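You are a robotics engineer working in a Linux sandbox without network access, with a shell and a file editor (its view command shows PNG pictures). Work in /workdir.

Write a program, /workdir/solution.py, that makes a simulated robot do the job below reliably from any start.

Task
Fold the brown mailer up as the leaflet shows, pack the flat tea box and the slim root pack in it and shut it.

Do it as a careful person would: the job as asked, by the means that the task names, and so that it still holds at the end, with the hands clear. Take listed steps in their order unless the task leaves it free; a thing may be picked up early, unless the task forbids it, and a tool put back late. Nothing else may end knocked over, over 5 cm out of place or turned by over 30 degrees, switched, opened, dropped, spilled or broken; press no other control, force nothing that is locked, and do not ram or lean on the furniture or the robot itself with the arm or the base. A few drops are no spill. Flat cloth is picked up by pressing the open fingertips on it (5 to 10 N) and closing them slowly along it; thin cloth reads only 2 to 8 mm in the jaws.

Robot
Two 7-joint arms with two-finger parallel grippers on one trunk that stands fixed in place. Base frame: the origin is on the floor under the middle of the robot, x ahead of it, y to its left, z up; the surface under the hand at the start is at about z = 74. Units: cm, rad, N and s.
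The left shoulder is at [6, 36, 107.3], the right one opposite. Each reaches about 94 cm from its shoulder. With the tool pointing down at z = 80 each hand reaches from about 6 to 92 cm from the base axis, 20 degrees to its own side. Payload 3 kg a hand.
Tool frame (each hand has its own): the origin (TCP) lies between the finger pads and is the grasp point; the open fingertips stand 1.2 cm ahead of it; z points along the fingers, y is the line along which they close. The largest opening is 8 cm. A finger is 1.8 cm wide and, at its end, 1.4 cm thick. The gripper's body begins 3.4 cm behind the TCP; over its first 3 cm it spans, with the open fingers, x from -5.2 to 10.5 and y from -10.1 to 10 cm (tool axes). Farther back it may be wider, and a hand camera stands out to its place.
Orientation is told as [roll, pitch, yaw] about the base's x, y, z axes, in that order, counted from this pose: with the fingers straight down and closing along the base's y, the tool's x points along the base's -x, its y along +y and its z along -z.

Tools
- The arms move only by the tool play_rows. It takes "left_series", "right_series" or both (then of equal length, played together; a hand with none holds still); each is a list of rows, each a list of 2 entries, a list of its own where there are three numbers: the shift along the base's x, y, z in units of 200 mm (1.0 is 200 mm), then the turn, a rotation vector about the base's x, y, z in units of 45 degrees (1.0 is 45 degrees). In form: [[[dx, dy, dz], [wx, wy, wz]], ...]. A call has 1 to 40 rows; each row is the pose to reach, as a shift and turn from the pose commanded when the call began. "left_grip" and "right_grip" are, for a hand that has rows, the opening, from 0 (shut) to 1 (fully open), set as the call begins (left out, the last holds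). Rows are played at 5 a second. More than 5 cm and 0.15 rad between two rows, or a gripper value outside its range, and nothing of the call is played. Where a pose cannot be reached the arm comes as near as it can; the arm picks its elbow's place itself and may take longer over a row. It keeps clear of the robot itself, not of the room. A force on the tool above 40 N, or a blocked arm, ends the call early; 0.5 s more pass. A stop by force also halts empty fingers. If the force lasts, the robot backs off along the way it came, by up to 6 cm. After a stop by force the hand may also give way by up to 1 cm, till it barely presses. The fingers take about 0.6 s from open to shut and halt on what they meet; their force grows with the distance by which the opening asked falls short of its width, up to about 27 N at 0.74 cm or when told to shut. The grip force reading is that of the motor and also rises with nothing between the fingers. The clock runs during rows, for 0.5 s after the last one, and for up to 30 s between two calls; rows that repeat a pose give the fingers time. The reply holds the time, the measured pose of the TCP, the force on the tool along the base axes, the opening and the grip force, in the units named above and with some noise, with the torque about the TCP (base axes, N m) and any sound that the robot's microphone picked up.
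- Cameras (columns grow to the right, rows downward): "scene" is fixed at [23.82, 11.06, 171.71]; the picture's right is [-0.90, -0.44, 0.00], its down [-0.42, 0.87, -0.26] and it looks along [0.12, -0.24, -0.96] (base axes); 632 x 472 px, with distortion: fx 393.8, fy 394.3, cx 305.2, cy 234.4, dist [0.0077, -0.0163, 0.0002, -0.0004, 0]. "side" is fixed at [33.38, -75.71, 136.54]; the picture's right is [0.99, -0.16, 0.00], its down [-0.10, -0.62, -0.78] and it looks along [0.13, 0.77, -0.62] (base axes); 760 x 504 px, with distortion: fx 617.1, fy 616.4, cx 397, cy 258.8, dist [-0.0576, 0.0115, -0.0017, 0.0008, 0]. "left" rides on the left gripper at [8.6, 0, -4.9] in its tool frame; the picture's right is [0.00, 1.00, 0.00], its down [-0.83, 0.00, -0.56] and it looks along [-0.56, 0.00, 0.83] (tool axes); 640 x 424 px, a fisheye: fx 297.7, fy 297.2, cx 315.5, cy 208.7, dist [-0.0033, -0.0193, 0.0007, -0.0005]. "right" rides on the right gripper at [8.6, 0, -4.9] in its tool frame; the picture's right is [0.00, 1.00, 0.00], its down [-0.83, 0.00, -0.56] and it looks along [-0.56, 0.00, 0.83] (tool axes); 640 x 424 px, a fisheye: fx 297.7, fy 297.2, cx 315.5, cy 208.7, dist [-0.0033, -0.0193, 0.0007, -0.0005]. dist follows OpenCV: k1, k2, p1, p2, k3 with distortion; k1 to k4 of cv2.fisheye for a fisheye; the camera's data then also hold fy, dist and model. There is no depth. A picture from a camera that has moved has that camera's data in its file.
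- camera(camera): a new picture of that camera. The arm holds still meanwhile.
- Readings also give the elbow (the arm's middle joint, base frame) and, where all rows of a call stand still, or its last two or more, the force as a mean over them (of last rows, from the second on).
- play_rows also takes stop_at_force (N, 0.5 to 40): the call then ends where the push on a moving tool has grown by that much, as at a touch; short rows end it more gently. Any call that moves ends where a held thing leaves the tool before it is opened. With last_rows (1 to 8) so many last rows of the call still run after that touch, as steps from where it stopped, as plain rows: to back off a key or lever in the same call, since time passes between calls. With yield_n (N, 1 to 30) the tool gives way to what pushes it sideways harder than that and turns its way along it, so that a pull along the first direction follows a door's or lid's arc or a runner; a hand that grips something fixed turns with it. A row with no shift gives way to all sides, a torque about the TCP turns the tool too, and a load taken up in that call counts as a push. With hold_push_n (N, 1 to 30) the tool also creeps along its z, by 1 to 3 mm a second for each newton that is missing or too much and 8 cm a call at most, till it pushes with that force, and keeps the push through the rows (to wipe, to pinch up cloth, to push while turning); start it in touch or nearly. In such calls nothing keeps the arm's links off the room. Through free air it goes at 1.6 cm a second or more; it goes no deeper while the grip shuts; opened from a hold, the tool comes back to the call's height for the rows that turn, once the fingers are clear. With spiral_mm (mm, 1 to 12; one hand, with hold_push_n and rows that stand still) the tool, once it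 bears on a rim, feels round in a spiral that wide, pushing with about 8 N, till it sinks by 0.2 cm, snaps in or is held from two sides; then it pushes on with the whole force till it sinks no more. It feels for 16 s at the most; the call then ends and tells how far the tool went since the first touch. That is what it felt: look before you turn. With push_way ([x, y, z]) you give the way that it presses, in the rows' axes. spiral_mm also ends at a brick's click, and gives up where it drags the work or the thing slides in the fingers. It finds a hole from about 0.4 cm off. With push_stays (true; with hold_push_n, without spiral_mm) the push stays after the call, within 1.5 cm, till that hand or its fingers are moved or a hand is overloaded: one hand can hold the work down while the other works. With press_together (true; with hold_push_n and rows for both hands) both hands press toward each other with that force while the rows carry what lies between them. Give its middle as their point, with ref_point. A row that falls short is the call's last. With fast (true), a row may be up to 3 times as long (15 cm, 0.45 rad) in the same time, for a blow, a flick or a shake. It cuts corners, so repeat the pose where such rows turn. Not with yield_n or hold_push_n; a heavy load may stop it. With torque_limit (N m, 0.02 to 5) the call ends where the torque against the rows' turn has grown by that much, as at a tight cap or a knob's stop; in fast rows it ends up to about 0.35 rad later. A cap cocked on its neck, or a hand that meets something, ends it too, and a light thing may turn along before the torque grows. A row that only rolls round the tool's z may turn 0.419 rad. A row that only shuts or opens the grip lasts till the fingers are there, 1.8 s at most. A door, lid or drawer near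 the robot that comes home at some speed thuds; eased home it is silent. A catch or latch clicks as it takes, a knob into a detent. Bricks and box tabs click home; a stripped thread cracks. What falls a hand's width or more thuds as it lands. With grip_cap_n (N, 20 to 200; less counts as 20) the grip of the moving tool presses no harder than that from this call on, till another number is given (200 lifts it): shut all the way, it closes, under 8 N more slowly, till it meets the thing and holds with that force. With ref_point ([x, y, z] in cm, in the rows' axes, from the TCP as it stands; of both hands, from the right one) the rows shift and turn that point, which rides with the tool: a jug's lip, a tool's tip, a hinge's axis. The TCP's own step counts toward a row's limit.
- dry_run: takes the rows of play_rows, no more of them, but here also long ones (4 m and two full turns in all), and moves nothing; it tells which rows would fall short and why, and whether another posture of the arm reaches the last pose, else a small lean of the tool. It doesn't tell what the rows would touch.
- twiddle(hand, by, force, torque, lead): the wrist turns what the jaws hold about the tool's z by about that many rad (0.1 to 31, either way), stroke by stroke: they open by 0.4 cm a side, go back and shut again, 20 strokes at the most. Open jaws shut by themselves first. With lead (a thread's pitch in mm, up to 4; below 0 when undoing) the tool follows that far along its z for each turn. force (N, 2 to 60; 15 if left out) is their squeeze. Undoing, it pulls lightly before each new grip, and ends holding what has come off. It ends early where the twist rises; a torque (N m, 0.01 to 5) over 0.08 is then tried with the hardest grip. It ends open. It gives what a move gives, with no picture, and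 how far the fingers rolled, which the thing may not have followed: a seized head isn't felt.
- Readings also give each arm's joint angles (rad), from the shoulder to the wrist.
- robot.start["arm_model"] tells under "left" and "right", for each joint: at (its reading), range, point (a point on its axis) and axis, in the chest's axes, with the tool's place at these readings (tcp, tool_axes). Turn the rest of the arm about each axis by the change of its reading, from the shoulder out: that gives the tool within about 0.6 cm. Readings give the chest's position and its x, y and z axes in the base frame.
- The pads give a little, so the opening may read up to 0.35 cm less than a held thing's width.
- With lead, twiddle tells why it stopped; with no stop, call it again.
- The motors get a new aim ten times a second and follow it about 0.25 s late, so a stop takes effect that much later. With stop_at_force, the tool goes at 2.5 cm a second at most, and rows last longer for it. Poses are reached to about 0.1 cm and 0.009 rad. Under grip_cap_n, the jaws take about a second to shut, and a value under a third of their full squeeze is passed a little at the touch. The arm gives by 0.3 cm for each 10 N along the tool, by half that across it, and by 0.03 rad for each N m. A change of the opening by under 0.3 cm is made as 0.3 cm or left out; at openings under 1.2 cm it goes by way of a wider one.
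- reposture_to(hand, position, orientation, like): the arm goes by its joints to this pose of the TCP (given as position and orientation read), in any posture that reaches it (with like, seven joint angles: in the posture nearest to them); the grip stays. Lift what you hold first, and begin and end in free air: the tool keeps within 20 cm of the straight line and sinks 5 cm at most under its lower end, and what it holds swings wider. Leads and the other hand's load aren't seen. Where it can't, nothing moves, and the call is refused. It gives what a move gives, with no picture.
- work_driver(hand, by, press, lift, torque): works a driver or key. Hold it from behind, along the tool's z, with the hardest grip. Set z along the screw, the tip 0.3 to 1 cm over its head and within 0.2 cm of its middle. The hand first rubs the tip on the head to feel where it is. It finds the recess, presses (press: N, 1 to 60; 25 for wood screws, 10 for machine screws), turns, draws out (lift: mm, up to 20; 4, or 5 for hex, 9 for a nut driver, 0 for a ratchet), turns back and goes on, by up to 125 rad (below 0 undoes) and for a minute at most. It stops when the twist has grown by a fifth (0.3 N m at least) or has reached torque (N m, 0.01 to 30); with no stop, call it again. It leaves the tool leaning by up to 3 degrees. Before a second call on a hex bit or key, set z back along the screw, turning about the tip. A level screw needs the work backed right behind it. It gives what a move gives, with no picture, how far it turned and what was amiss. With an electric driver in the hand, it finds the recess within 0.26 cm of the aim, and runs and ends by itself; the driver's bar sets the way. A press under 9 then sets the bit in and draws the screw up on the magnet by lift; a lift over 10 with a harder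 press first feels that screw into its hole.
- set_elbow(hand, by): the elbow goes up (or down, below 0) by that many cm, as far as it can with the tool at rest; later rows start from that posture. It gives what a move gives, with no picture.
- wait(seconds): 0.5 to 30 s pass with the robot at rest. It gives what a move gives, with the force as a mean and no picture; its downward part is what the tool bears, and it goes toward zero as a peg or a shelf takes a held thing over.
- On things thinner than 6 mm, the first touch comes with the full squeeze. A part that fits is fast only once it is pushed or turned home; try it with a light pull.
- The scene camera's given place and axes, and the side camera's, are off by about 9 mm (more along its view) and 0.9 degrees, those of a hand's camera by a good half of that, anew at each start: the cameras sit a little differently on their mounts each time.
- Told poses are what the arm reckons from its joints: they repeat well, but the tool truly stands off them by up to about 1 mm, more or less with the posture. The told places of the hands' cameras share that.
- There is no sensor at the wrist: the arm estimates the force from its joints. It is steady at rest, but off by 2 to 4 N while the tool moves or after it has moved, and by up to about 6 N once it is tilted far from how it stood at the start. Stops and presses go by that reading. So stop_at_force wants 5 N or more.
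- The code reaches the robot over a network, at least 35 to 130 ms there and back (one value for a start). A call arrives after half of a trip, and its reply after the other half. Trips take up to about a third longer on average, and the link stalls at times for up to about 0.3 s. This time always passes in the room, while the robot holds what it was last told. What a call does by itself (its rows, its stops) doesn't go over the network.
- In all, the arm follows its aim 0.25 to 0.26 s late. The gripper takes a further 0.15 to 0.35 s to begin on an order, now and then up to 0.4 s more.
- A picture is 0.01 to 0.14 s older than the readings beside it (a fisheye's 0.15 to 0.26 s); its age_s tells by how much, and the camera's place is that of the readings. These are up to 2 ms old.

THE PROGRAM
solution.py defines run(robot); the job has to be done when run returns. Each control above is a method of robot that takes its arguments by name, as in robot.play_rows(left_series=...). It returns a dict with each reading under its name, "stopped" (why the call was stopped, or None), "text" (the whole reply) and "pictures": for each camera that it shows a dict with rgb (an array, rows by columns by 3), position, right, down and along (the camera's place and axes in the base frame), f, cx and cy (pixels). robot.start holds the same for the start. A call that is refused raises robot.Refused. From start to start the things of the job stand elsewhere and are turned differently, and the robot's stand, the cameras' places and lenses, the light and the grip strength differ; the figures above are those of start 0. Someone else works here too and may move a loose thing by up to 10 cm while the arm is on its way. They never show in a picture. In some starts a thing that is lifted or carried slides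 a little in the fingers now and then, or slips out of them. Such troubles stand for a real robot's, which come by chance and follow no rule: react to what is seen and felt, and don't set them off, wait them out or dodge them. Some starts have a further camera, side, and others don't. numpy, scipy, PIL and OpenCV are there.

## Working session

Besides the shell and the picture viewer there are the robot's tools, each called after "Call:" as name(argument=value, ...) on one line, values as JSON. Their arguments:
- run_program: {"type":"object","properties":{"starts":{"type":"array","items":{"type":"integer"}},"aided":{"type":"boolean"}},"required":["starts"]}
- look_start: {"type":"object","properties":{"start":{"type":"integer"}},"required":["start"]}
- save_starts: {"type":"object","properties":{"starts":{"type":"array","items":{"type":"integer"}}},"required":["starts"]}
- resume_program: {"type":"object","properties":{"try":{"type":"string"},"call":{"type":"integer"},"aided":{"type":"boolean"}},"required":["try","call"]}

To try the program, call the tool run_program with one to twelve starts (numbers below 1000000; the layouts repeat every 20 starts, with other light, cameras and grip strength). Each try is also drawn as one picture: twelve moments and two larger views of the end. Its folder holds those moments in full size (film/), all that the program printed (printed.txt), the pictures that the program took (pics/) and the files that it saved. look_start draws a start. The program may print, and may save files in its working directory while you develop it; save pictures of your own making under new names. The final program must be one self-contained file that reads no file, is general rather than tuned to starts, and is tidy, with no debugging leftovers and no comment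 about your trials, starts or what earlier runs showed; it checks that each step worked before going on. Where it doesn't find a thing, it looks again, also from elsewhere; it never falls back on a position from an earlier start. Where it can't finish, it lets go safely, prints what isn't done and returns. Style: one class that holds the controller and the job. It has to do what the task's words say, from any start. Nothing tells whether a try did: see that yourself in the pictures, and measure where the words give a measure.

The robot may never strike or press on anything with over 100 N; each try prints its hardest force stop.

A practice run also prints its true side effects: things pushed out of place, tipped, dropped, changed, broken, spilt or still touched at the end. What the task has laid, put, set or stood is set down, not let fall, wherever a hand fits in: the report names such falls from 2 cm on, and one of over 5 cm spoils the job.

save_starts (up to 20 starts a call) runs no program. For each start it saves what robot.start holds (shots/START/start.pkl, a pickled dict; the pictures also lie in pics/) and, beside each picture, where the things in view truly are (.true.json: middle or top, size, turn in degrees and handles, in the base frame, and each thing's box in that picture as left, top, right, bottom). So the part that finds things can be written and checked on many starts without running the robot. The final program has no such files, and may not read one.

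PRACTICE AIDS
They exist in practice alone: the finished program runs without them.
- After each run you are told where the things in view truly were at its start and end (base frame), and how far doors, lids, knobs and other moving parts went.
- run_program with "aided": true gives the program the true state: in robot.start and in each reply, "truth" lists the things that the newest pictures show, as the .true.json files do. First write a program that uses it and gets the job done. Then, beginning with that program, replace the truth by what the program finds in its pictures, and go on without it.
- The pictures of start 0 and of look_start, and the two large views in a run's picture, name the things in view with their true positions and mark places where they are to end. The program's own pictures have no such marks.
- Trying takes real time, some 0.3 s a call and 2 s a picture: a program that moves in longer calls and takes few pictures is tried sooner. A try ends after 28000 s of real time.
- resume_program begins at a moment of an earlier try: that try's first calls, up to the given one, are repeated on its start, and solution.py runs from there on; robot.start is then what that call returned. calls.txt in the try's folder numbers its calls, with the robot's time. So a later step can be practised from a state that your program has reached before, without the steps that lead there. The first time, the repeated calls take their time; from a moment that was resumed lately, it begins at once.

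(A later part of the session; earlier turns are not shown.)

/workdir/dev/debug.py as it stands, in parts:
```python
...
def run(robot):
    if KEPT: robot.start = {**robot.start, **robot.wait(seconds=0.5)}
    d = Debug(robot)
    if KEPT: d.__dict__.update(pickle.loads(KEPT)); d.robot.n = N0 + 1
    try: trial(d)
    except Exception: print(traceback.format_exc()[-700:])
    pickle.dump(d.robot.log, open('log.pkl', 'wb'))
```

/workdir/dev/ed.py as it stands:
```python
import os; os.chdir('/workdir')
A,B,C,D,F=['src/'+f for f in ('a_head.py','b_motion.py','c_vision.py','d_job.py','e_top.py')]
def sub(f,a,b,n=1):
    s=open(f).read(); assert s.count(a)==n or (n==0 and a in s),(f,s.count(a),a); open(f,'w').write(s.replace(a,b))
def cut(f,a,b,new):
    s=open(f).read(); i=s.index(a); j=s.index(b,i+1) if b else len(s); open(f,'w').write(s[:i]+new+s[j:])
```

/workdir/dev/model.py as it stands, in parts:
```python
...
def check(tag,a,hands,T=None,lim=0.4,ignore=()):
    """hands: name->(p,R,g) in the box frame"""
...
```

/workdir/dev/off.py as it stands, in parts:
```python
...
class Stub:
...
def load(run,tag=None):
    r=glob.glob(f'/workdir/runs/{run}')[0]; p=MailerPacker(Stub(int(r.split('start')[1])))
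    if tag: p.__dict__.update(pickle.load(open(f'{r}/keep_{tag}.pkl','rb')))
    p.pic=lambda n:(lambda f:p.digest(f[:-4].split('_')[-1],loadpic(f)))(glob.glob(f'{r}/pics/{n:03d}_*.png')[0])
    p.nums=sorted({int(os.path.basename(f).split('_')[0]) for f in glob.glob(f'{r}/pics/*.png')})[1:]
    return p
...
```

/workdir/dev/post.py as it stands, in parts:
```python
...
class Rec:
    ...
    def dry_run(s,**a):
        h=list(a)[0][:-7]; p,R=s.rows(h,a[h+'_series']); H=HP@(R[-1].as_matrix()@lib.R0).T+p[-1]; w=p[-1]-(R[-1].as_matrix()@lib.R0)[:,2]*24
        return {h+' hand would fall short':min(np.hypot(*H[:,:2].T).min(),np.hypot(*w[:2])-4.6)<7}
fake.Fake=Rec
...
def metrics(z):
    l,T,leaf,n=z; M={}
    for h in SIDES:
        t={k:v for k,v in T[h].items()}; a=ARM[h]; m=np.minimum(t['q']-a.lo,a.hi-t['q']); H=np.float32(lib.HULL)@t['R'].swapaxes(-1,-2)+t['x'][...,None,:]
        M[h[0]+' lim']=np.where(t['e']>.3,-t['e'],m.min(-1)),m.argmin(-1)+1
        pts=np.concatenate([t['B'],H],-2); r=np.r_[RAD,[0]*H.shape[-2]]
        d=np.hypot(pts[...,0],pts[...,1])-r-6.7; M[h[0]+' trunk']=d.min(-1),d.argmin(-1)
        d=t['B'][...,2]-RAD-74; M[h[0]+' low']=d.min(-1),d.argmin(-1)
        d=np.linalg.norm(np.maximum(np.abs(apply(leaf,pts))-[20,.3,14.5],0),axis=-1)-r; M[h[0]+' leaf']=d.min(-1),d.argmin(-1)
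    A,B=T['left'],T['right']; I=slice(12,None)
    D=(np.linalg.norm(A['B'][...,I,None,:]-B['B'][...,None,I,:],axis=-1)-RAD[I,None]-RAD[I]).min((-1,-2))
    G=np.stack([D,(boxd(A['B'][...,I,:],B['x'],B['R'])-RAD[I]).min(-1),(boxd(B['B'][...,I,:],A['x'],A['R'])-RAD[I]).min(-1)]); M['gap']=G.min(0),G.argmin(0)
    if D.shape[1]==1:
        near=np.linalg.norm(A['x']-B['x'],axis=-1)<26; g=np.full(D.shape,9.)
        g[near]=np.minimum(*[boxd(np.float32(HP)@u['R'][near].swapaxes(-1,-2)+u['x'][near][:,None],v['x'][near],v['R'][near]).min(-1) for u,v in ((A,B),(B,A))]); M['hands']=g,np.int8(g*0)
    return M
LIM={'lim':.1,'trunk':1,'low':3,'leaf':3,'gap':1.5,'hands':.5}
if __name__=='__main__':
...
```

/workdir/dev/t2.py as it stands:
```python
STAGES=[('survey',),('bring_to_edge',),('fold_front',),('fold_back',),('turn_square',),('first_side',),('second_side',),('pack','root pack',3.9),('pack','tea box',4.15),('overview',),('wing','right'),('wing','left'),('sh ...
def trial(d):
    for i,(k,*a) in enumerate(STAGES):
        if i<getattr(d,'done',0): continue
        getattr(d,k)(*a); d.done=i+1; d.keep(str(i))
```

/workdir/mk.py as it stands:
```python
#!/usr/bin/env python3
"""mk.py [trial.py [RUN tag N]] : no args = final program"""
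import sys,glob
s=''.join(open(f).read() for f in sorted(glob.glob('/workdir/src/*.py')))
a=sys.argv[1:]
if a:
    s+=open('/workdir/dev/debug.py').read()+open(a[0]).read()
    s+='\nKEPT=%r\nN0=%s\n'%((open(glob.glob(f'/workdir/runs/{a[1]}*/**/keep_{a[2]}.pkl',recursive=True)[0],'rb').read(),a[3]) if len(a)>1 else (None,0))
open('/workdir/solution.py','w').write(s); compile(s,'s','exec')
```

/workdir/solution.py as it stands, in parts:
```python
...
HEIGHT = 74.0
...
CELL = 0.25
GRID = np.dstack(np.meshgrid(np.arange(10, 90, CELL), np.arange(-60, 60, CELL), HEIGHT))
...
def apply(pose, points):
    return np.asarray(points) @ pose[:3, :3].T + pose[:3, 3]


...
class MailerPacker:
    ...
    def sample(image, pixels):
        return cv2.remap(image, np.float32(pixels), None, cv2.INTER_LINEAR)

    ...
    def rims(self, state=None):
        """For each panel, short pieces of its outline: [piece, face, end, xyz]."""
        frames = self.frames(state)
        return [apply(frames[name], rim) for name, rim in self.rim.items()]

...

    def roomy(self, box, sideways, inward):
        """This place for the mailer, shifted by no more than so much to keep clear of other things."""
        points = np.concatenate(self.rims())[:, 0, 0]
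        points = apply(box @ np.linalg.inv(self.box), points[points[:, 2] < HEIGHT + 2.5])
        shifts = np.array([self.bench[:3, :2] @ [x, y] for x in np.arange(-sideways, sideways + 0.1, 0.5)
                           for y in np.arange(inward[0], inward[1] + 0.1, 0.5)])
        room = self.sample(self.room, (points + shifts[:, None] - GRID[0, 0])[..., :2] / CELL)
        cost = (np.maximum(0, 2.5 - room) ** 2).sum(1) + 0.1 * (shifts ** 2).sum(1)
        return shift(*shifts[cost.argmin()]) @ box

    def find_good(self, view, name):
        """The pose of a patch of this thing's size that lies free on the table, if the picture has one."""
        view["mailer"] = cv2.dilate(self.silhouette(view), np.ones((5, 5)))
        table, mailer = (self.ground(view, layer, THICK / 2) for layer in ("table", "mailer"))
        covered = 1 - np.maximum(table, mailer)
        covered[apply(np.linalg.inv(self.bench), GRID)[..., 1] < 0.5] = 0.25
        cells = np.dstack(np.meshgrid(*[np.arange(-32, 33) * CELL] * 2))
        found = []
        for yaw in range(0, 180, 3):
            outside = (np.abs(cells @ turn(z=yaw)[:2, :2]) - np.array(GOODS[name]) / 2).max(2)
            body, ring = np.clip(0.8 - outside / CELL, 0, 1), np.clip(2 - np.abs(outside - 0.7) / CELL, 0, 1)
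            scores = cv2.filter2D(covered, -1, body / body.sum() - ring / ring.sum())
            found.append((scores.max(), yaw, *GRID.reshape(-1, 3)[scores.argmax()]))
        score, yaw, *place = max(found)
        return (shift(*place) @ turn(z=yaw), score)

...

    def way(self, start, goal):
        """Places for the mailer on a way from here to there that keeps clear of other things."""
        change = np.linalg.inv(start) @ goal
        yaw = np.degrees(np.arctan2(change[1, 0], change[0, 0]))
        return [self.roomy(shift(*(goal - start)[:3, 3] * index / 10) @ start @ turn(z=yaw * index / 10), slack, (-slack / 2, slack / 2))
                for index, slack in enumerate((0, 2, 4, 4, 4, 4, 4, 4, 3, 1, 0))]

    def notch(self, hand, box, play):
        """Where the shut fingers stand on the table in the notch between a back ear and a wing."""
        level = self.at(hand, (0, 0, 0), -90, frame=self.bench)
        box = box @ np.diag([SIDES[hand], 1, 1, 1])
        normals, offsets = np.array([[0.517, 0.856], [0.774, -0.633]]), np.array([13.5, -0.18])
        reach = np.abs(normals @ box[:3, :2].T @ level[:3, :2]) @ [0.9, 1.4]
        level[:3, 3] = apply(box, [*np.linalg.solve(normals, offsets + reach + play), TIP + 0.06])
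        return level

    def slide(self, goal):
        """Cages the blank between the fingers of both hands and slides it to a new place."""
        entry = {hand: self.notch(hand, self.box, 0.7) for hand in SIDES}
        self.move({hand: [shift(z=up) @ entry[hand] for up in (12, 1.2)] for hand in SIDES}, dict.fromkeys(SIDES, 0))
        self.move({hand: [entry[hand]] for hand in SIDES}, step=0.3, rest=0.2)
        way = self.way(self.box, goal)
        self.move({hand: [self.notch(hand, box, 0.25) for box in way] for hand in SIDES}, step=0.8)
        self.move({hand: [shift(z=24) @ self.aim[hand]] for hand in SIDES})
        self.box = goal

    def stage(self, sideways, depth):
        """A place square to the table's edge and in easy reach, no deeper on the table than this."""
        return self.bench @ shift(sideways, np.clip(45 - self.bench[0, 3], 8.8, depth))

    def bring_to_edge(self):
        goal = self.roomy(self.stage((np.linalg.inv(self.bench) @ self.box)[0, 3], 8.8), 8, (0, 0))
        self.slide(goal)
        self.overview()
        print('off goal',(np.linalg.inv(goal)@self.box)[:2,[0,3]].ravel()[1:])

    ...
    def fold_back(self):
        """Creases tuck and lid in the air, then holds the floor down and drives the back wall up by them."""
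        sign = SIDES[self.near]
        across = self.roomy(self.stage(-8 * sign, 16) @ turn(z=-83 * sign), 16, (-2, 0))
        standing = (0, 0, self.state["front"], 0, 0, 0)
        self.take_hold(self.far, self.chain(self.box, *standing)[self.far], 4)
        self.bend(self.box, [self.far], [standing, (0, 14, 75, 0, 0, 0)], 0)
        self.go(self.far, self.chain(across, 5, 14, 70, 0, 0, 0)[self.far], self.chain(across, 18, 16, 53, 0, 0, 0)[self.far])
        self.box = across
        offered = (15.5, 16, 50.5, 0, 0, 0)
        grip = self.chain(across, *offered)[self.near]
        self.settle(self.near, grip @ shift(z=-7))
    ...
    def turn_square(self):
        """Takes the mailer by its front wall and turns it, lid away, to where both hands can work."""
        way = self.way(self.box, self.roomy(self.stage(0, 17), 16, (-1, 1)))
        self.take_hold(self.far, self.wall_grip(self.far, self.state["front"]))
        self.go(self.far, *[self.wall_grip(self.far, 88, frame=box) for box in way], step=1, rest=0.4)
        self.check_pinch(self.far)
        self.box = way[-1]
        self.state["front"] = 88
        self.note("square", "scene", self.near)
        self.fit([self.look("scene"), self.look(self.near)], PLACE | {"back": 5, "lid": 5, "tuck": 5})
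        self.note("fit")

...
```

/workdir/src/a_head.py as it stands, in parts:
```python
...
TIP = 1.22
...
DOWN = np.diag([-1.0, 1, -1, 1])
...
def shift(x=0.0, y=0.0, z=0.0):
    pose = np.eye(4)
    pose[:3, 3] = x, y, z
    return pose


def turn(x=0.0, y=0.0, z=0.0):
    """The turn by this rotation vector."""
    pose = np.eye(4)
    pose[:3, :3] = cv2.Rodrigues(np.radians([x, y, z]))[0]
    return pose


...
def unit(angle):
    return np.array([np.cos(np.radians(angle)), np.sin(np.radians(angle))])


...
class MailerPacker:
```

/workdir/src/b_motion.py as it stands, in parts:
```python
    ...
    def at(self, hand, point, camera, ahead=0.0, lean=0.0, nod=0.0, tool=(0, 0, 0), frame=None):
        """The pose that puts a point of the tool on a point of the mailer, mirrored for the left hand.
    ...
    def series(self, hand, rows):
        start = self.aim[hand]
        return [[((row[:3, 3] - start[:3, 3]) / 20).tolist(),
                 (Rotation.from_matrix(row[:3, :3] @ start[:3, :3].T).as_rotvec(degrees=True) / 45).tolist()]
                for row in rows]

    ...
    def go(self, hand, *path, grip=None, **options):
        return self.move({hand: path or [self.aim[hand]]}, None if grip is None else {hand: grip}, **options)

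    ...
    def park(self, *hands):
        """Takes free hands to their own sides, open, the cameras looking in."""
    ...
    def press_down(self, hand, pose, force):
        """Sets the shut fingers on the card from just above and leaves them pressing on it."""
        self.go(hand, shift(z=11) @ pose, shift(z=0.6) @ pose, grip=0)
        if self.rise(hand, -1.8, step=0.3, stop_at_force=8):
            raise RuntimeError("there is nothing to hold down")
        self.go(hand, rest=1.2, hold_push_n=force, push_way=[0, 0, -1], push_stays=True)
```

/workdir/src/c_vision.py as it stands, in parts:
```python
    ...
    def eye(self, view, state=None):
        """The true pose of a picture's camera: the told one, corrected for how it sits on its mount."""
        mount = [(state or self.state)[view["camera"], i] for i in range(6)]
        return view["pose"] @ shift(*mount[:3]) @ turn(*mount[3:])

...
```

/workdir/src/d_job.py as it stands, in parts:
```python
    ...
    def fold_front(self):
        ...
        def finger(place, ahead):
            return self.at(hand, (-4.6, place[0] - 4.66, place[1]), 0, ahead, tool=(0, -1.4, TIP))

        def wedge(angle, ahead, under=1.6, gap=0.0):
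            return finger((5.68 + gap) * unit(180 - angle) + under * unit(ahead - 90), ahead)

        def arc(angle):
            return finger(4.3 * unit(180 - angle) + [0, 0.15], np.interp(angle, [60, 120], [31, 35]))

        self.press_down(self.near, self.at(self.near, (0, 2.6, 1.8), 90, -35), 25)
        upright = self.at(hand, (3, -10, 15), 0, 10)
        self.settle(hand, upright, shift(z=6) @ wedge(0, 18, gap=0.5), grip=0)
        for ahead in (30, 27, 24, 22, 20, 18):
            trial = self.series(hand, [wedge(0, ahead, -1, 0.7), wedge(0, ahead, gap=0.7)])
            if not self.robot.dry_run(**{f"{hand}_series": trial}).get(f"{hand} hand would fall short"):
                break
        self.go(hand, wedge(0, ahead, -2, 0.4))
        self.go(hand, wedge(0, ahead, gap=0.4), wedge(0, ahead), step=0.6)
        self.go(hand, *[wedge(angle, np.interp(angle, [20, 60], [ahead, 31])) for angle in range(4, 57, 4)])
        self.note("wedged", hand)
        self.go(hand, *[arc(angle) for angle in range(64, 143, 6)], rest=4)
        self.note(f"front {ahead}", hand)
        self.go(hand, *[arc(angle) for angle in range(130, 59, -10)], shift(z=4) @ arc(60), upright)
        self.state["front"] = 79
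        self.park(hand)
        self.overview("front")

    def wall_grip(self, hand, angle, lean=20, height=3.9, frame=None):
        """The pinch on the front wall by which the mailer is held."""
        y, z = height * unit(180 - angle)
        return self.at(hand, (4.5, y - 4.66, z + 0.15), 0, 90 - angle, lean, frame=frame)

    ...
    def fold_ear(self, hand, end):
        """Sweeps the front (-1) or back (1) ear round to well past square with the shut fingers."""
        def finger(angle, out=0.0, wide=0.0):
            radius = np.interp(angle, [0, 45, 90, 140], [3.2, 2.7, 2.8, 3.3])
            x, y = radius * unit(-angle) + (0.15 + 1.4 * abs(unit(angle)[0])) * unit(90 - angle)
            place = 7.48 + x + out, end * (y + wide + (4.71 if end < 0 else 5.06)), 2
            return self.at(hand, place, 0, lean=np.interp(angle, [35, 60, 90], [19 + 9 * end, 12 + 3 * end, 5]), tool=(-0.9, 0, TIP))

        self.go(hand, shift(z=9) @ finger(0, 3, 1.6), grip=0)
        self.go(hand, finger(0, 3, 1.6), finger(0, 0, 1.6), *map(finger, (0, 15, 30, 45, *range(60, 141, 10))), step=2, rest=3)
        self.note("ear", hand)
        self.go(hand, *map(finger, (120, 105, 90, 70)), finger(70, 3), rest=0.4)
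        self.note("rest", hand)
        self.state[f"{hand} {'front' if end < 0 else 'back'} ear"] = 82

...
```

```bash
cd /workdir && cat > dev/k4.py <<'E'
exec(open('/workdir/dev/off.py').read())
import model
p=MailerPacker(Stub(0)); I=np.eye(4)
def ck(tag,a,ign=(),**H): model.check(tag,a,{k:(v[0][:3,3],v[0][:3,:3],v[1]) for k,v in H.items()},ignore=ign,lim=.3)
if __name__=='__main__':
  hold=p.wall_grip('left',88,frame=I)
  for angle in (0,20,40,60,75,90,110,140):
    radius = np.interp(angle, [0, 45, 90, 140], [3.2, 2.7, 2.8, 3.3])
    x, y = radius * unit(-angle) + (0.15 + 1.4 * abs(unit(angle)[0])) * unit(90 - angle)
    T=p.at('right',(7.48+x,y+5.06,np.interp(angle,[0,45],[2,2.7])),0,np.interp(angle,[0,30,60,100],[10,22,20,3]),np.interp(angle,[35,60,90,120],[28,22,12,5]),tool=(-.9,0,TIP),frame=I)
    ck(angle,dict(f=88,b=92,l=-70,t=70,feR=85,beR=angle),('RbeR','LFW'),R=(T,0),L=(hold,.3))
E
python3 dev/k4.py
```

```text
0 R:low 0.9tip+ R.sh+~beR -0.3 L:low 2.5tip- | gap 12.8 box/box
20 R:low 1.1tip+ R.sh+~beR -0.0 L:low 2.5tip- | gap 11.9 box/box
40 R:low 1.4tip+ R.sh+~beR 0.3 L:low 2.5tip- | gap 10.9 box/box
60 R:low 1.6tip+ L:low 2.5tip- | gap 9.3 box/box
75 R:low 1.9tip+ R.palm~wR 0.3 L:low 2.5tip- | gap 7.9 box/box
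90 R:low 2.2tip+ R.palm~wR -0.5 L:low 2.5tip- | gap 6.5 box/box
110 R:low 2.4tip+ R.rt-~BW 0.0 R.palm~lid -0.2 R.sh-~beR -0.2 R.palm~wR -0.6 L:low 2.5tip- | gap 5.7 box/box
140 R:low 2.5tip+ R.rt-~BW -0.1 R.palm~lid -0.6 R.sh-~beR -0.6 R.palm~wR -0.6 L:low 2.5tip- | gap 4.4 box/box
```

```bash
cd /workdir && python3 - <<'E'
exec(open('/workdir/dev/ed.py').read())
sub(D,'place[1]), 0, ahead, tool=(0, -1.4, TIP)','place[1]), 90, ahead, tool=(0.9, 0, TIP)')
sub(D,'upright = self.at(hand, (3, -10, 15), 0, 10)','upright = self.at(hand, (-3, -9, 15), 90, 15)')
sub(D,'under=1.6','under=1.8')
cut(D,'            place = 7.48 + x + out','\n        self.go(hand, shift(z=9) @ finger','''            place = 7.48 + x + out, end * (y + wide + (4.71 if end < 0 else 5.06)), np.interp(angle, [0, 45], [2, 2.7])
            ahead = np.interp(angle, [0, 30, 60, 100], [10, 22, 20, 3]) if end > 0 else 0
            lean = np.interp(angle, [35, 60, 90, 120], [28, 22, 12, 5]) if end > 0 else 7
            return self.at(hand, place, 0, ahead, lean, tool=(-0.9, 0, TIP))
''')
E
cat > dev/t3.py <<'E'
def trial(d):
    h='right'; d.go(h,shift(30,0,95)@DOWN,grip=0)
    for y in (0,12):
      for z in (65,73,76,80,95):
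        o=''
        for x in (18,16,14,12,10,8,6,2):
            P=shift(x,y,z)@turn(z=180)@DOWN
            r=d.robot.dry_run(right_series=d.series(h,[shift(30,0,95)@turn(z=90)@DOWN,shift(22,y,z)@turn(z=180)@DOWN,P])); t=str(r.get('right hand would fall short') or '')
            o+='B' if 'body' in t else '?' if t else '.'
        print(y,z,o)
E
./mk.py dev/t3.py
```

```text
(no output)
```

Call:
resume_program(try="049_start18", call=34)

```text
start 18: the program ran to its end; ended at 79 s after 81 calls; force stops 0; side effects: none; picture: runs/050_start18/film.png
truly, at the start (base frame, cm): brown mailer middle [42.0, 3.2, 74.1], turned -107.0 degrees; flat tea box middle [43.3, -25.8, 74.8], turned 24.0 degrees; brown mailer inside top [42.4, 3.1, 74.3], turned -107.0 degrees; slim root pack middle [32.5, 27.4, 74.8], turned 57.0 degrees; brown mailer right lid wing middle [53.5, -9.6, 74.1], turned to 0.0 degrees (shut 90.0, open 0.0); brown mailer right back ear middle [46.2, -8.0, 74.1], turned to 0.0 degrees (shut 90.0, open 0.0); brown mailer right inner wall middle [36.9, -13.0, 74.1], turned to -0.0 degrees (shut 90.0, open 0.0); brown mailer right wall top middle [37.9, -10.0, 74.1], turned to -0.0 degrees (shut 90.0, open 0.0); brown mailer right outer wall middle [38.8, -7.0, 74.1], turned to -0.0 degrees (shut 90.0, open 0.0); muslin middle [48.7, -40.4, 75.8], its own corners [[57.9, -41.8, 74.5], [53.9, -35.1, 74.1], [40.8, -33.8, 74.1], [45.4, -50.1, 74.1]], 23% lying open; brown mailer lid middle [56.2, -1.2, 74.1], turned to -0.0 degrees (shut 90.0, open 0.0); brown mailer back wall middle [49.2, 1.0, 74.1], turned to -0.0 degrees (shut 90.0, open 0.0); brown mailer left inner wall middle [47.1, 19.4, 74.1], turned to -0.0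 degrees (shut 90.0, open 0.0); brown mailer tuck flap middle [62.8, -3.3, 74.1], turned to -0.0 degrees (shut 90.0, open 0.0); brown mailer right front ear middle [32.2, -3.6, 74.1], turned to -0.0 degrees (shut 90.0, open 0.0); brown mailer left wall top middle [46.2, 16.5, 74.1], turned to -0.0 degrees (shut 90.0, open 0.0)
truly, at the end (base frame, cm): brown mailer middle [31.6, 0.9, 74.2], turned -92.0 degrees; flat tea box middle [43.3, -25.8, 74.8], turned 24.0 degrees; brown mailer inside top [32.0, 0.9, 74.3], turned -92.0 degrees; slim root pack middle [32.5, 27.4, 74.8], turned 57.0 degrees; brown mailer front wall middle [24.1, 1.1, 74.2], turned to -0.0 degrees (shut 90.0, open 0.0); brown mailer back wall middle [39.1, 0.7, 74.2], turned to -0.0 degrees (shut 90.0, open 0.0); brown mailer right outer wall middle [31.3, -9.8, 74.2], turned to -0.0 degrees (shut 90.0, open 0.0); brown mailer right front ear middle [24.0, -8.4, 74.2], turned to 0.0 degrees (shut 90.0, open 0.0); brown mailer left outer wall middle [31.9, 11.6, 74.2], turned to -0.0 degrees (shut 90.0, open 0.0); brown mailer left front ear middle [24.5, 10.6, 74.2], turned to 0.0 degrees (shut 90.0, open 0.0); brown mailer right back ear middle [38.7, -8.8, 74.2], turned to 0.0 degrees (shut 90.0, open 0.0); brown mailer right wall top middle [31.2, -13.0, 74.2], turned to 0.0 degrees (shut 90.0, open 0.0); brown mailer left back ear middle [39.2, 10.2, 74.2], turned to 0.0 degrees (shut 90.0, open 0.0); brown mailer left wall top middle [32.0, 14.8, 74.2], turned to 0.0 degrees (shut 90.0, open 0.0); brown mailer right inner wall middle [31.2, -16.1, 74.2], turned to 0.0 degrees (shut 90.0, open 0.0); brown mailer lid middle [46.4, 0.5, 74.2], turned to 0.0 degrees (shut 90.0, open 0.0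)
truly, parts that move: brown mailer right lid wing turns from 90 (shut) to 0 (open) degrees: 0 at the start, 0 to 0 on the way, 0 at the end; brown mailer right back ear turns from 90 (shut) to 0 (open) degrees: 0 at the start, 0 to 0 on the way, 0 at the end; brown mailer right inner wall turns from 90 (shut) to 0 (open) degrees: -0 at the start, -0 to -0 on the way, 0 at the end; brown mailer right wall top turns from 90 (shut) to 0 (open) degrees: -0 at the start, -0 to -0 on the way, 0 at the end; brown mailer right outer wall turns from 90 (shut) to 0 (open) degrees: -0 at the start, -0 to -0 on the way, -0 at the end; brown mailer lid turns from 90 (shut) to 0 (open) degrees: -0 at the start, -0 to -0 on the way, 0 at the end; brown mailer back wall turns from 90 (shut) to 0 (open) degrees: -0 at the start, -0 to -0 on the way, -0 at the end; brown mailer left inner wall turns from 90 (shut) to 0 (open) degrees: -0 at the start, -0 to -0 on the way, 0 at the end
0 65 BBBBBBBB
0 73 .BBBBBBB
0 76 ........
0 80 ........
0 95 ........
12 65 BBBBBBBB
12 73 .BBBBBBB
12 76 ........
12 80 ........
12 95 ........
```

```bash
cd /workdir && python3 - <<'E'
exec(open('/workdir/dev/ed.py').read())
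cut(C,'    def roomy(','    def find_good','''    def clearest(self, way, sideways, inward):
        """Shifts a way of the mailer along and onto the table, within these bounds, to keep clear of things."""
        points = np.concatenate(self.rims())[::2, 0, 0]
        points = apply(np.linalg.inv(self.box), points[points[:, 2] < HEIGHT + 2.5])

        def cost(offset):
            spots = np.array([apply(box, points) for box in way(shift(*offset))])
            room = self.sample(self.room, (spots - GRID[0, 0])[..., :2] / CELL)
            return (np.maximum(0, 2.5 - room) ** 2).sum(1).max() + 0.02 * offset @ offset

        return way(shift(*min((self.bench[:3, :2] @ [x, y] for x in range(-sideways, sideways + 1) for y in inward), key=cost)))

''')
cut(D,'    def way(','    def notch','''    def stage(self, sideways, depth, yaw=0):
        """A free place for the mailer in easy reach, no deeper on the table than this."""
        depth = np.clip(45 - self.bench[0, 3], 8.8, depth)
        place = self.bench @ shift(sideways, depth) @ turn(z=yaw)
        return self.clearest(lambda offset: [offset @ place], 16, (0, -1, -2) if depth > 11 else [0])[0]

    def way(self, goal):
        """Places for the mailer from here to the goal, by way of a spot with room to turn it."""
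        start = self.box
        change = np.linalg.inv(start) @ goal
        yaws = np.linspace(0, np.degrees(np.arctan2(change[1, 0], change[0, 0])), 10)
        turning = [shift(*(goal - start)[:3, 3] / 2) @ start @ turn(z=yaw) for yaw in yaws]
        return self.clearest(lambda offset: [*np.linspace(start, offset @ turning[0], 4), *offset @ turning[1:-1],
                                             *np.linspace(offset @ turning[-1], goal, 4)], 16, (-2, 0, 2, 4))

''')
cut(D,'    def stage(self, sideways, depth):','    def bring_to_edge','')
sub(D,'self.roomy(self.stage((np.linalg.inv(self.bench) @ self.box)[0, 3], 8.8), 8, (0, 0))','self.stage((np.linalg.inv(self.bench) @ self.box)[0, 3], 8.8)')
sub(D,'self.way(self.box, goal)','self.way(goal)')
sub(D,'self.roomy(self.stage(-8 * sign, 16) @ turn(z=-83 * sign), 16, (-2, 0))','self.stage(-8 * sign, 16, -83 * sign)')
sub(D,'self.way(self.box, self.roomy(self.stage(0, 17), 16, (-1, 1)))','self.way(self.stage(0, 17))')
P='dev/post.py'
sub(P,"d=np.hypot(pts[...,0],pts[...,1])-r-6.7; M[h[0]+' trunk']=d.min(-1),d.argmin(-1)","d=H[...,2]-74; M[h[0]+' hull']=d.min(-1),d.argmin(-1)")
sub(P,"'trunk':1","'hull':2.4"); sub(P,"min(np.hypot(*H[:,:2].T).min(),np.hypot(*w[:2])-4.6)<7","((H[:,0]<16.5)&(H[:,2]<74.8)).any()")
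E
./mk.py dev/t2.py; python3 dev/post.py | grep -v "roll_wall\|pack:"; python3 -c "
import pickle
N,E,Q,M=pickle.load(open('/tmp/post.pkl','rb'))
print([(n,m[1],m[3],m[4]) for n,m in zip(N,M)])" | tr -d ' '; grep -n "def crease_wall" solution.py
```

```text
time 663.6 calls 245
fold_front:512 r hull x12 0:-1.24/10 1:-1.24/10 2:-1.24/10
fold_front:514 gap x12 1:-0.16/2 5:0.43/2 10:0.45/1
fold_front:520 l hull x12 1:0.34/18 2:0.34/18 8:0.34/18
fold_front:521 l hull x12 1:0.74/18 2:0.74/18 8:0.74/18
fold_front:525 gap x12 1:0.27/2 5:0.43/2 10:0.45/1
park@fold_front:527 gap x15 1:-0.22/2 5:-0.03/2 10:-0.02/1
fold_back:570 l lim x15 19:-0.00/2 5:0.03/2 10:0.04/2
fold_back:570 r lim x13 19:0.02/2 5:0.03/2 2:0.04/2
fold_back:577 gap x20 3:0.56/2 7:0.56/2 6:0.56/2
fold_back:580 gap x20 1:1.36/1 8:1.36/1 11:1.36/1
fold_ear:611 l lim x1 3:0.07/4
fold_ear:611 r lim x1 4:0.08/4
fold_ear:612 l lim x1 3:0.08/4
fold_ear:612 l hull x20 0:1.88/10 1:1.88/10 2:1.88/10
fold_ear:612 r lim x1 4:0.09/4
fold_ear:612 r hull x20 0:1.88/11 1:1.88/11 2:1.88/11
crease_wall:641 l hull x8 3:1.61/10 9:1.61/10 15:1.61/10
crease_wall:641 r hull x12 5:1.61/11 19:1.61/11 4:1.61/11
crease_wall:643 l hull x8 3:1.61/10 7:1.61/10 6:1.61/10
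crease_wall:643 r hull x12 0:1.61/11 1:1.61/11 2:1.61/11
crease_wall:644 l hull x8 3:2.19/10 7:2.19/10 6:2.19/10
crease_wall:644 r hull x12 0:2.19/11 1:2.19/11 2:2.19/11
fold_front:512 l hull x8 3:-1.24/10 6:-1.24/10 7:-1.24/10
fold_front:520 r hull x8 3:0.34/16 10:0.34/16 13:0.34/16
fold_front:521 r hull x8 3:0.74/16 10:0.74/16 13:0.74/16
park@second_side:708 r lim x1 9:0.10/2
[(0,(33,-7),(39,7),(42,-3)),(1,(44,-2),(44,9),(45,-1)),(2,(43,-11),(45,2),(44,-10)),(3,(41,10),(45,1),(42,11)),(4,(34,-7),(42,6),(42,-8)),(5,(46,-9),(46,3),(46,-4)),(6,(32,2),(37,-8),(40,3)),(7,(32,4),(37,-8),(40,0)),(8,(37,-2),(43,7),(43,-1)),(9,(32,1),(36,-10),(41,0)),(10,(42,10),(44,-6),(45,8)),(11,(41,-10),(44,3),(43,-9)),(12,(44,-12),(45,-3),(45,-2)),(13,(35,15),(41,0),(44,12)),(14,(32,-4),(37,8),(40,0)),(15,(33,9),(39,-8),(42,5)),(16,(36,-3),(43,6),(45,-2)),(17,(34,3),(40,-7),(42,1)),(18,(32,-2),(37,8),(40,0)),(19,(46,-9),(47,7),(46,-5))]
622:    def crease_wall(self, hand, pivot):
```

```bash
cd /workdir && python3 - <<'E'
import pickle,numpy as np
L=pickle.load(open(f'runs/049_start5/log.pkl','rb'))
for l in L:
    if 35<=l['n']<=38: print(l['n'],l['right_position'],l['right_orientation'],l['right_contact_force'],l['right_ft_torque'])
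E
grep -n "O(90" dev/*.py | head -3 | cut -c1-200
```

```text
35 [50.4, -9.72, 76.39] [0.0, -0.618, 3.065] [-0.8, 0.3, 1.2] [0.01, 0.01, 0.08]
36 [50.41, -9.63, 75.81] [0.002, -0.614, 3.065] [0.6, 0.3, 0.8] [-0.04, 0.08, 0.05]
37 [50.41, -9.63, 75.77] [0.0, -0.613, 3.067] [-4.7, -2.9, 25.0] [-0.09, 0.04, 0.04]
38 [50.42, -9.62, 75.77] [-0.001, -0.613, 3.067] [-4.4, -2.8, 24.9] [-0.1, 0.07, 0.02]
dev/e10.py:6:    d.path({'left':[(W(0,6,14),O(90,-20)),(W(-6,0,16),O(180))],'right':[(W(3,-10,12),O(-90,20)),(V(45,-36,100),R0)]},{'right':8})
dev/e13.py:6:    d.path({'left':[(W(0,6,14),O(90,-20)),(W(-6,0,16),O(180))],'right':[(W(3,-10,12),O(-90,20)),(V(45,-36,100),R0)]},{'right':8})
dev/e5.py:5:    d.go('left',W(-3,3,12),O(90,-33))
```

```bash
cd /workdir && python3 - <<'E'
exec(open('/workdir/dev/ed.py').read())
sub(D,'(0, 2.6, 1.8), 90, -35','(0, 2.6, 1.8), -90, -30')
sub(D,'(-3, -9, 15), 90, 15)','(-3, -11, 13), 60, 20)')
sub('dev/post.py',"'hull':2.4","'hull':1.5")
E
./mk.py dev/t2.py; python3 dev/post.py | grep "fold_front"
```

```text
fold_front:514 gap x18 9:-1.92/1 1:-0.72/2 18:-0.37/2
fold_front:520 l hull x12 1:0.34/18 2:0.34/18 8:0.34/18
fold_front:521 l hull x12 1:0.74/18 2:0.74/18 8:0.74/18
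fold_front:525 gap x9 1:1.31/2 10:1.33/1 5:1.34/2
park@fold_front:527 gap x20 9:-2.55/1 1:-1.34/2 18:-0.95/2
fold_front:520 r hull x8 3:0.34/16 10:0.34/16 13:0.34/16
fold_front:521 r hull x8 3:0.74/16 10:0.74/16 13:0.74/16
```

```bash
cd /workdir && python3 - <<'E'
exec(open('/workdir/dev/ed.py').read())
a='        self.press_down(self.near, self.at(self.near, (0, 2.6, 1.8), -90, -30), 25)\n'
sub(D,a,''); sub(D,'        for ahead in (30, 27',a+'        for ahead in (30, 27')
sub(D,'        self.state["front"] = 79\n        self.park(hand)\n','        self.state["front"] = 79\n        self.park(self.near)\n')
sub(D,'(-3, -11, 13), 60, 20)','(-3, -13, 11), 60, 20)')
sub(D,'(30, 27, 24, 22, 20, 18)','(28, 25, 22, 20)')
sub(D,'wedge(0, 18, gap=0.5)','wedge(0, 22, gap=0.5)')
E
./mk.py dev/t2.py; python3 dev/post.py | grep "fold_front"; sed -i 's/print(traceback.format_exc()\[-700:\])/print("EXC", [f"{f.name}:{f.lineno}" for f in traceback.extract_tb(__import__("sys").exc_info()[2])[2:]], traceback.format_exc().split("\\n")[-2][:200])/' dev/debug.py; ./mk.py dev/t2.py
```

```text
fold_front:520 l hull x12 1:0.60/18 2:0.60/18 8:0.60/18
fold_front:521 l hull x12 1:0.99/18 2:0.99/18 8:0.99/18
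park@fold_front:527 hands x20 13:0.44/0 6:0.44/0 17:0.44/0
fold_front:520 r hull x8 3:0.60/16 10:0.60/16 13:0.60/16
fold_front:521 r hull x8 3:0.99/16 10:0.99/16 13:0.99/16
```

Call:
run_program(starts=[18,7], aided=true)

```text
start 18: the program ran to its end; ended at 91 s after 44 calls; force stops 1, the hardest at 40 N; side effects: parcel is still touched; parcel front is still touched; picture: runs/051_start18/film.png
truly, at the start (base frame, cm): brown mailer middle [42.0, 3.2, 74.1], turned -107.0 degrees; flat tea box middle [43.3, -25.8, 74.8], turned 24.0 degrees; brown mailer inside top [42.4, 3.1, 74.3], turned -107.0 degrees; slim root pack middle [32.5, 27.4, 74.8], turned 57.0 degrees; brown mailer right lid wing middle [53.5, -9.6, 74.1], turned to 0.0 degrees (shut 90.0, open 0.0); brown mailer right back ear middle [46.2, -8.0, 74.1], turned to 0.0 degrees (shut 90.0, open 0.0); brown mailer right inner wall middle [36.9, -13.0, 74.1], turned to -0.0 degrees (shut 90.0, open 0.0); brown mailer right wall top middle [37.9, -10.0, 74.1], turned to -0.0 degrees (shut 90.0, open 0.0); brown mailer right outer wall middle [38.8, -7.0, 74.1], turned to -0.0 degrees (shut 90.0, open 0.0); muslin middle [48.7, -40.4, 75.8], its own corners [[57.9, -41.8, 74.5], [53.9, -35.1, 74.1], [40.8, -33.8, 74.1], [45.4, -50.1, 74.1]], 23% lying open; brown mailer lid middle [56.2, -1.2, 74.1], turned to -0.0 degrees (shut 90.0, open 0.0); brown mailer back wall middle [49.2, 1.0, 74.1], turned to -0.0 degrees (shut 90.0, open 0.0); brown mailer left inner wall middle [47.1, 19.4, 74.1], turned to -0.0 degrees (shut 90.0, open 0.0); brown mailer tuck flap middle [62.8, -3.3, 74.1], turned to -0.0 degrees (shut 90.0, open 0.0); brown mailer right front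 ear middle [32.2, -3.6, 74.1], turned to -0.0 degrees (shut 90.0, open 0.0); brown mailer left wall top middle [46.2, 16.5, 74.1], turned to -0.0 degrees (shut 90.0, open 0.0)
truly, at the end (base frame, cm): brown mailer middle [32.0, -0.1, 74.5], turned -94.0 degrees; flat tea box middle [43.3, -25.8, 74.8], turned 24.0 degrees; brown mailer inside top [32.4, -0.1, 74.6], turned -94.0 degrees; slim root pack middle [32.5, 27.4, 74.8], turned 57.0 degrees; brown mailer front wall middle [25.9, 0.4, 77.2], turned to 51.7 degrees (shut 90.0, open 0.0); brown mailer back wall middle [39.5, -0.7, 74.1], turned to 4.4 degrees (shut 90.0, open 0.0); brown mailer left front ear middle [26.7, 9.8, 77.1], turned to 0.0 degrees (shut 90.0, open 0.0); brown mailer left back ear middle [40.1, 8.8, 74.2], turned to 0.0 degrees (shut 90.0, open 0.0); brown mailer left outer wall middle [32.9, 10.6, 74.6], turned to 0.9 degrees (shut 90.0, open 0.0); brown mailer right back ear middle [38.6, -10.1, 74.1], turned to 0.0 degrees (shut 90.0, open 0.0); brown mailer right outer wall middle [31.2, -10.8, 74.6], turned to 0.9 degrees (shut 90.0, open 0.0); brown mailer lid middle [46.8, -1.2, 74.2], turned to 0.1 degrees (shut 90.0, open 0.0); brown mailer right front ear middle [25.2, -9.1, 77.1], turned to 0.0 degrees (shut 90.0, open 0.0); brown mailer left wall top middle [33.1, 13.7, 74.6], turned to 0.0 degrees (shut 90.0, open 0.0); brown mailer right wall top middle [31.0, -13.9, 74.6], turned to 0.0 degrees (shut 90.0, open 0.0); brown mailer left lid wing middle [47.5, 7.5, 74.2], turned to 0.0 degrees (shut 90.0, open 0.0)
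truly, parts that move: brown mailer right lid wing turns from 90 (shut) to 0 (open) degrees: 0 at the start, 0 to 0 on the way, 0 at the end; brown mailer right back ear turns from 90 (shut) to 0 (open) degrees: 0 at the start, 0 to 0 on the way, 0 at the end; brown mailer right inner wall turns from 90 (shut) to 0 (open) degrees: -0 at the start, -0 to -0 on the way, 0 at the end; brown mailer right wall top turns from 90 (shut) to 0 (open) degrees: -0 at the start, -0 to -0 on the way, 0 at the end; brown mailer right outer wall turns from 90 (shut) to 0 (open) degrees: -0 at the start, -0 to 1 on the way, 0.9 at the end; brown mailer lid turns from 90 (shut) to 0 (open) degrees: -0 at the start, -0 to 0.2 on the way, 0.1 at the end; brown mailer back wall turns from 90 (shut) to 0 (open) degrees: -0 at the start, -0 to 4.5 on the way, 4.4 at the end; brown mailer left inner wall turns from 90 (shut) to 0 (open) degrees: -0 at the start, -0 to -0 on the way, 0 at the end
KEEP 0 23 46.2
34 overview 0.000  e(-0.06,-0.08,-0.2)
off goal [ 0.14 -0.01  0.56]
KEEP 1 34 67.6
43 wedged e(0.04,0.12,-0.2) f54 Fl(-4,-3,25)
  >> 44 90.5 ['stopped in row 3 (left hand): the force on the tool passed its limit at 40 N (the readings are from after the stop); the commanded pose is now the mea']
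EXC ['fold_front:523', 'go:179', 'move:174'] RuntimeError: an arm was held up

start 7: the program ran to its end; ended at 485 s after 240 calls; force stops 1, the hardest at 46 N; side effects: parcel left inner is still touched; picture: runs/051_start7/film.png
truly, at the start (base frame, cm): brown mailer middle [38.2, 4.0, 74.1], turned -115.0 degrees; flat tea box middle [38.8, -24.9, 74.8], turned -175.0 degrees; brown mailer inside top [38.6, 3.9, 74.3], turned -115.0 degrees; slim root pack middle [42.1, 33.3, 74.8], turned -136.0 degrees; brown mailer right lid wing middle [48.0, -10.2, 74.1], turned to 0.0 degrees (shut 90.0, open 0.0); brown mailer tuck flap middle [58.0, -5.2, 74.1], turned to -0.0 degrees (shut 90.0, open 0.0); brown mailer left inner wall middle [45.4, 19.4, 74.1], turned to -0.0 degrees (shut 90.0, open 0.0); brown mailer lid middle [51.7, -2.2, 74.1], turned to -0.0 degrees (shut 90.0, open 0.0); brown mailer right back ear middle [40.9, -7.7, 74.1], turned to 0.0 degrees (shut 90.0, open 0.0); brown mailer left wall top middle [44.1, 16.6, 74.1], turned to -0.0 degrees (shut 90.0, open 0.0); brown mailer back wall middle [45.0, 0.9, 74.1], turned to -0.0 degrees (shut 90.0, open 0.0); brown mailer left outer wall middle [42.7, 13.7, 74.1], turned to -0.0 degrees (shut 90.0, open 0.0); muslin middle [50.9, -36.2, 75.8], its own corners [[60.2, -37.4, 74.5], [56.0, -30.7, 74.1], [42.9, -29.8, 74.1], [47.9, -46.0, 74.1]], 23% lying open; brown mailer left back ear middle [48.9, 9.5, 74.1], turned to 0.0 degrees (shut 90.0, open 0.0); leaflet middle [74.1, 3.6, 87.3], turned -96.0 degrees; brown mailer right outer wall middle [33.7, -5.7, 74.1], turned to -0.0 degrees (shut 90.0, open 0.0)
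truly, at the end (base frame, cm): brown mailer middle [41.4, 1.3, 74.1], turned -93.0 degrees; flat tea box middle [33.0, -26.9, 74.8], turned -153.0 degrees; brown mailer inside top [41.8, 1.3, 74.3], turned -93.0 degrees; slim root pack middle [41.3, -0.3, 75.1], turned -88.0 degrees; brown mailer left front ear middle [38.6, 8.0, 77.0], turned to 117.5 degrees (shut 90.0, open 0.0); brown mailer left inner wall middle [41.8, 8.3, 79.8], turned to 75.0 degrees (shut 90.0, open 0.0); brown mailer front wall middle [36.5, 1.6, 76.9], turned to 82.9 degrees (shut 90.0, open 0.0); brown mailer left wall top middle [42.0, 11.2, 79.8], turned to 41.8 degrees (shut 90.0, open 0.0); brown mailer left outer wall middle [41.9, 10.2, 76.8], turned to 67.4 degrees (shut 90.0, open 0.0); brown mailer left back ear middle [45.4, 7.9, 77.3], turned to 110.2 degrees (shut 90.0, open 0.0); brown mailer back wall middle [46.9, 1.0, 76.9], turned to 73.8 degrees (shut 90.0, open 0.0); brown mailer right front ear middle [38.0, -6.4, 77.1], turned to 78.2 degrees (shut 90.0, open 0.0); brown mailer right inner wall middle [41.0, -8.3, 80.4], turned to 61.9 degrees (shut 90.0, open 0.0); brown mailer right back ear middle [44.6, -6.8, 77.3], turned to 76.4 degrees (shut 90.0, open 0.0); brown mailer right outer wall middle [40.9, -8.5, 76.2], turned to 45.3 degrees (shut 90.0, open 0.0); brown mailer left lid wing middle [52.6, 9.5, 79.6], turned to 0.0 degrees (shut 90.0, open 0.0)
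truly, parts that move: brown mailer right lid wing turns from 90 (shut) to 0 (open) degrees: 0 at the start, 0 to 0 on the way, -0 at the end; brown mailer tuck flap turns from 90 (shut) to 0 (open) degrees: -0 at the start, -0 to 126.5 on the way, 70.1 at the end; brown mailer left inner wall turns from 90 (shut) to 0 (open) degrees: -0 at the start, -0 to 108.6 on the way, 75 at the end; brown mailer lid turns from 90 (shut) to 0 (open) degrees: -0 at the start, -124.2 to 0.1 on the way, -73.7 at the end; brown mailer right back ear turns from 90 (shut) to 0 (open) degrees: 0 at the start, -11 to 135.8 on the way, 76.4 at the end; brown mailer left wall top turns from 90 (shut) to 0 (open) degrees: -0 at the start, -3.1 to 95.2 on the way, 41.8 at the end; brown mailer back wall turns from 90 (shut) to 0 (open) degrees: -0 at the start, -6.9 to 140 on the way, 73.8 at the end; brown mailer left outer wall turns from 90 (shut) to 0 (open) degrees: -0 at the start, -0 to 90.4 on the way, 67.4 at the end
ilt35 f88 b-7 l-94 t126
75 driven e(0.04,0.13,0.4) f79 b140 l-110 t46 Lbe-11 Rbe-11 Fl(0,7,4) Fr(-1,-1,28)
87 overview 0.000 80 74 -69 70 e(0.01,-0.04,0.3) b75 l-70 t70 Lbe-1 Rbe-1
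KEEP 3 87 195.8
93 square e(-0.01,0.15,0.4) tilt1 f87 b72
95 fit e(-0.04,0.04,0.3) tilt1
KEEP 4 95 212.7
98 ear e(-0.04,-0.06,0.3) Lfe145
100 rest e(-0.14,-0.06,0.3) tilt1 Lfe82
103 ear e(0.06,-0.06,-0.7) tilt1 b77 Lbe133
105 rest e(-0.04,-0.06,-0.7) tilt1 b68 Lbe75
108 tipped e(0.26,-0.06,0.3) tilt14 f78 Ro3 Rp3 Ri3
112 hem e(-0.14,0.14,-0.7) tilt2 f85 Lo14 Lp13 Li26 Ro1 Rp1 Ri1 Fr(-6,3,5)
114 up e(-0.03,0.24,-1.7) tilt2 Lfe89 Lbe89 Lo88 Lp-3 Li1 Fr(0,3,12)
119 rest e(-0.14,-0.06,-0.7) tilt1 f88 Lfe83 Lbe75 Lo46 Lp1 Li10
123 drag e(0.06,-0.06,0.3) b85 Lbe77 Lo36
131 span e(0.06,0.04,-0.7) l-77 Fr(1,2,12)
134 over e(0.06,0.04,-0.7) Lfe90 Lbe90 Lo90 Lp69 Li19 Fr(1,1,13)
136 down e(0.06,0.04,-0.7) Lp95 Li43 Fr(2,-0,12)
  >> 139 298.6 ['stopped in row 4 (left hand): the held thing left the tool; the commanded pose is now the measured one']
140 closed False e(0.06,0.04,0.3) b79 Lp70 Li108
142 home False e(0.06,0.04,0.3) f86 Fl(-3,-3,14)
153 overview 0.000 78 -74 70 88 e(-0.05,0.03,0.0)
KEEP 5 153 319.4
159 ear e(-0.06,-0.27,0.0) f89 l-76 Lbe88 Lo86 Lp57 Li83 Rfe136
161 rest e(-0.06,-0.17,0.0) Rfe76
164 ear e(-0.16,-0.16,0.0) Rbe136
166 rest e(-0.06,-0.17,0.0) Rbe76
169 tipped e(-0.46,-0.16,0.0) tilt15
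173 hem e(0.14,-0.17,0.0) tilt1 Lp58 Li81 Ro14 Rp13 Ri25
175 up e(0.04,-0.17,0.0) tilt2 Rfe89 Rbe89 Ro89 Rp-3 Ri1 Fl(-3,1,14)
180 rest e(0.04,-0.17,0.0) tilt1 Rfe84 Rbe76 Ro47 Rp1 Ri9
183 over e(-0.25,-0.06,0.0) Rfe90 Rbe90 Ro90 Rp66 Ri19
185 down e(-0.06,-0.17,0.0) Rp71 Ri70
189 closed False e(-0.06,-0.17,0.0) Ri108
191 home False e(-0.06,-0.17,0.0) Fr(1,-0,12)
203 overview 0.000 75 -73 69 49 e(-0.12,-0.01,0.1) f80 b76 l-74 Lfe82 Lbe75 Lo51 Lp51 Li64 Rfe77 Rbe76 Ro50 Rp38 Ri62
KEEP 6 203 413.2
207 overview 0.000  e(-0.12,-0.02,0.1)
root pack [42.25 33.5 ] 0.94634974 0.944462
215 low 0.0 0.0 e(-0.12,-0.02,0.1)
KEEP 7 217 440.9
222 overview 0.000  e(-0.13,-0.01,0.1)
tea box [44. 32.] 0.8017142 0.7799935
230 low 4.54 4.56 e(-0.33,0.08,0.1) Lo49 Fl(-2,1,9)
KEEP 8 232 471.2
238 overview 0.000  e(-0.09,-0.03,-0.3) Lp49
KEEP 9 238 478.7
  >> 240 485.2 ['stopped in row 4 (left hand): the force on the tool passed its limit at 46 N (the readings are from after the stop); the commanded pose is now the mea']
EXC ['wing:772', 'take_hold:537', 'go:179', 'move:174'] RuntimeError: an arm was held up
```

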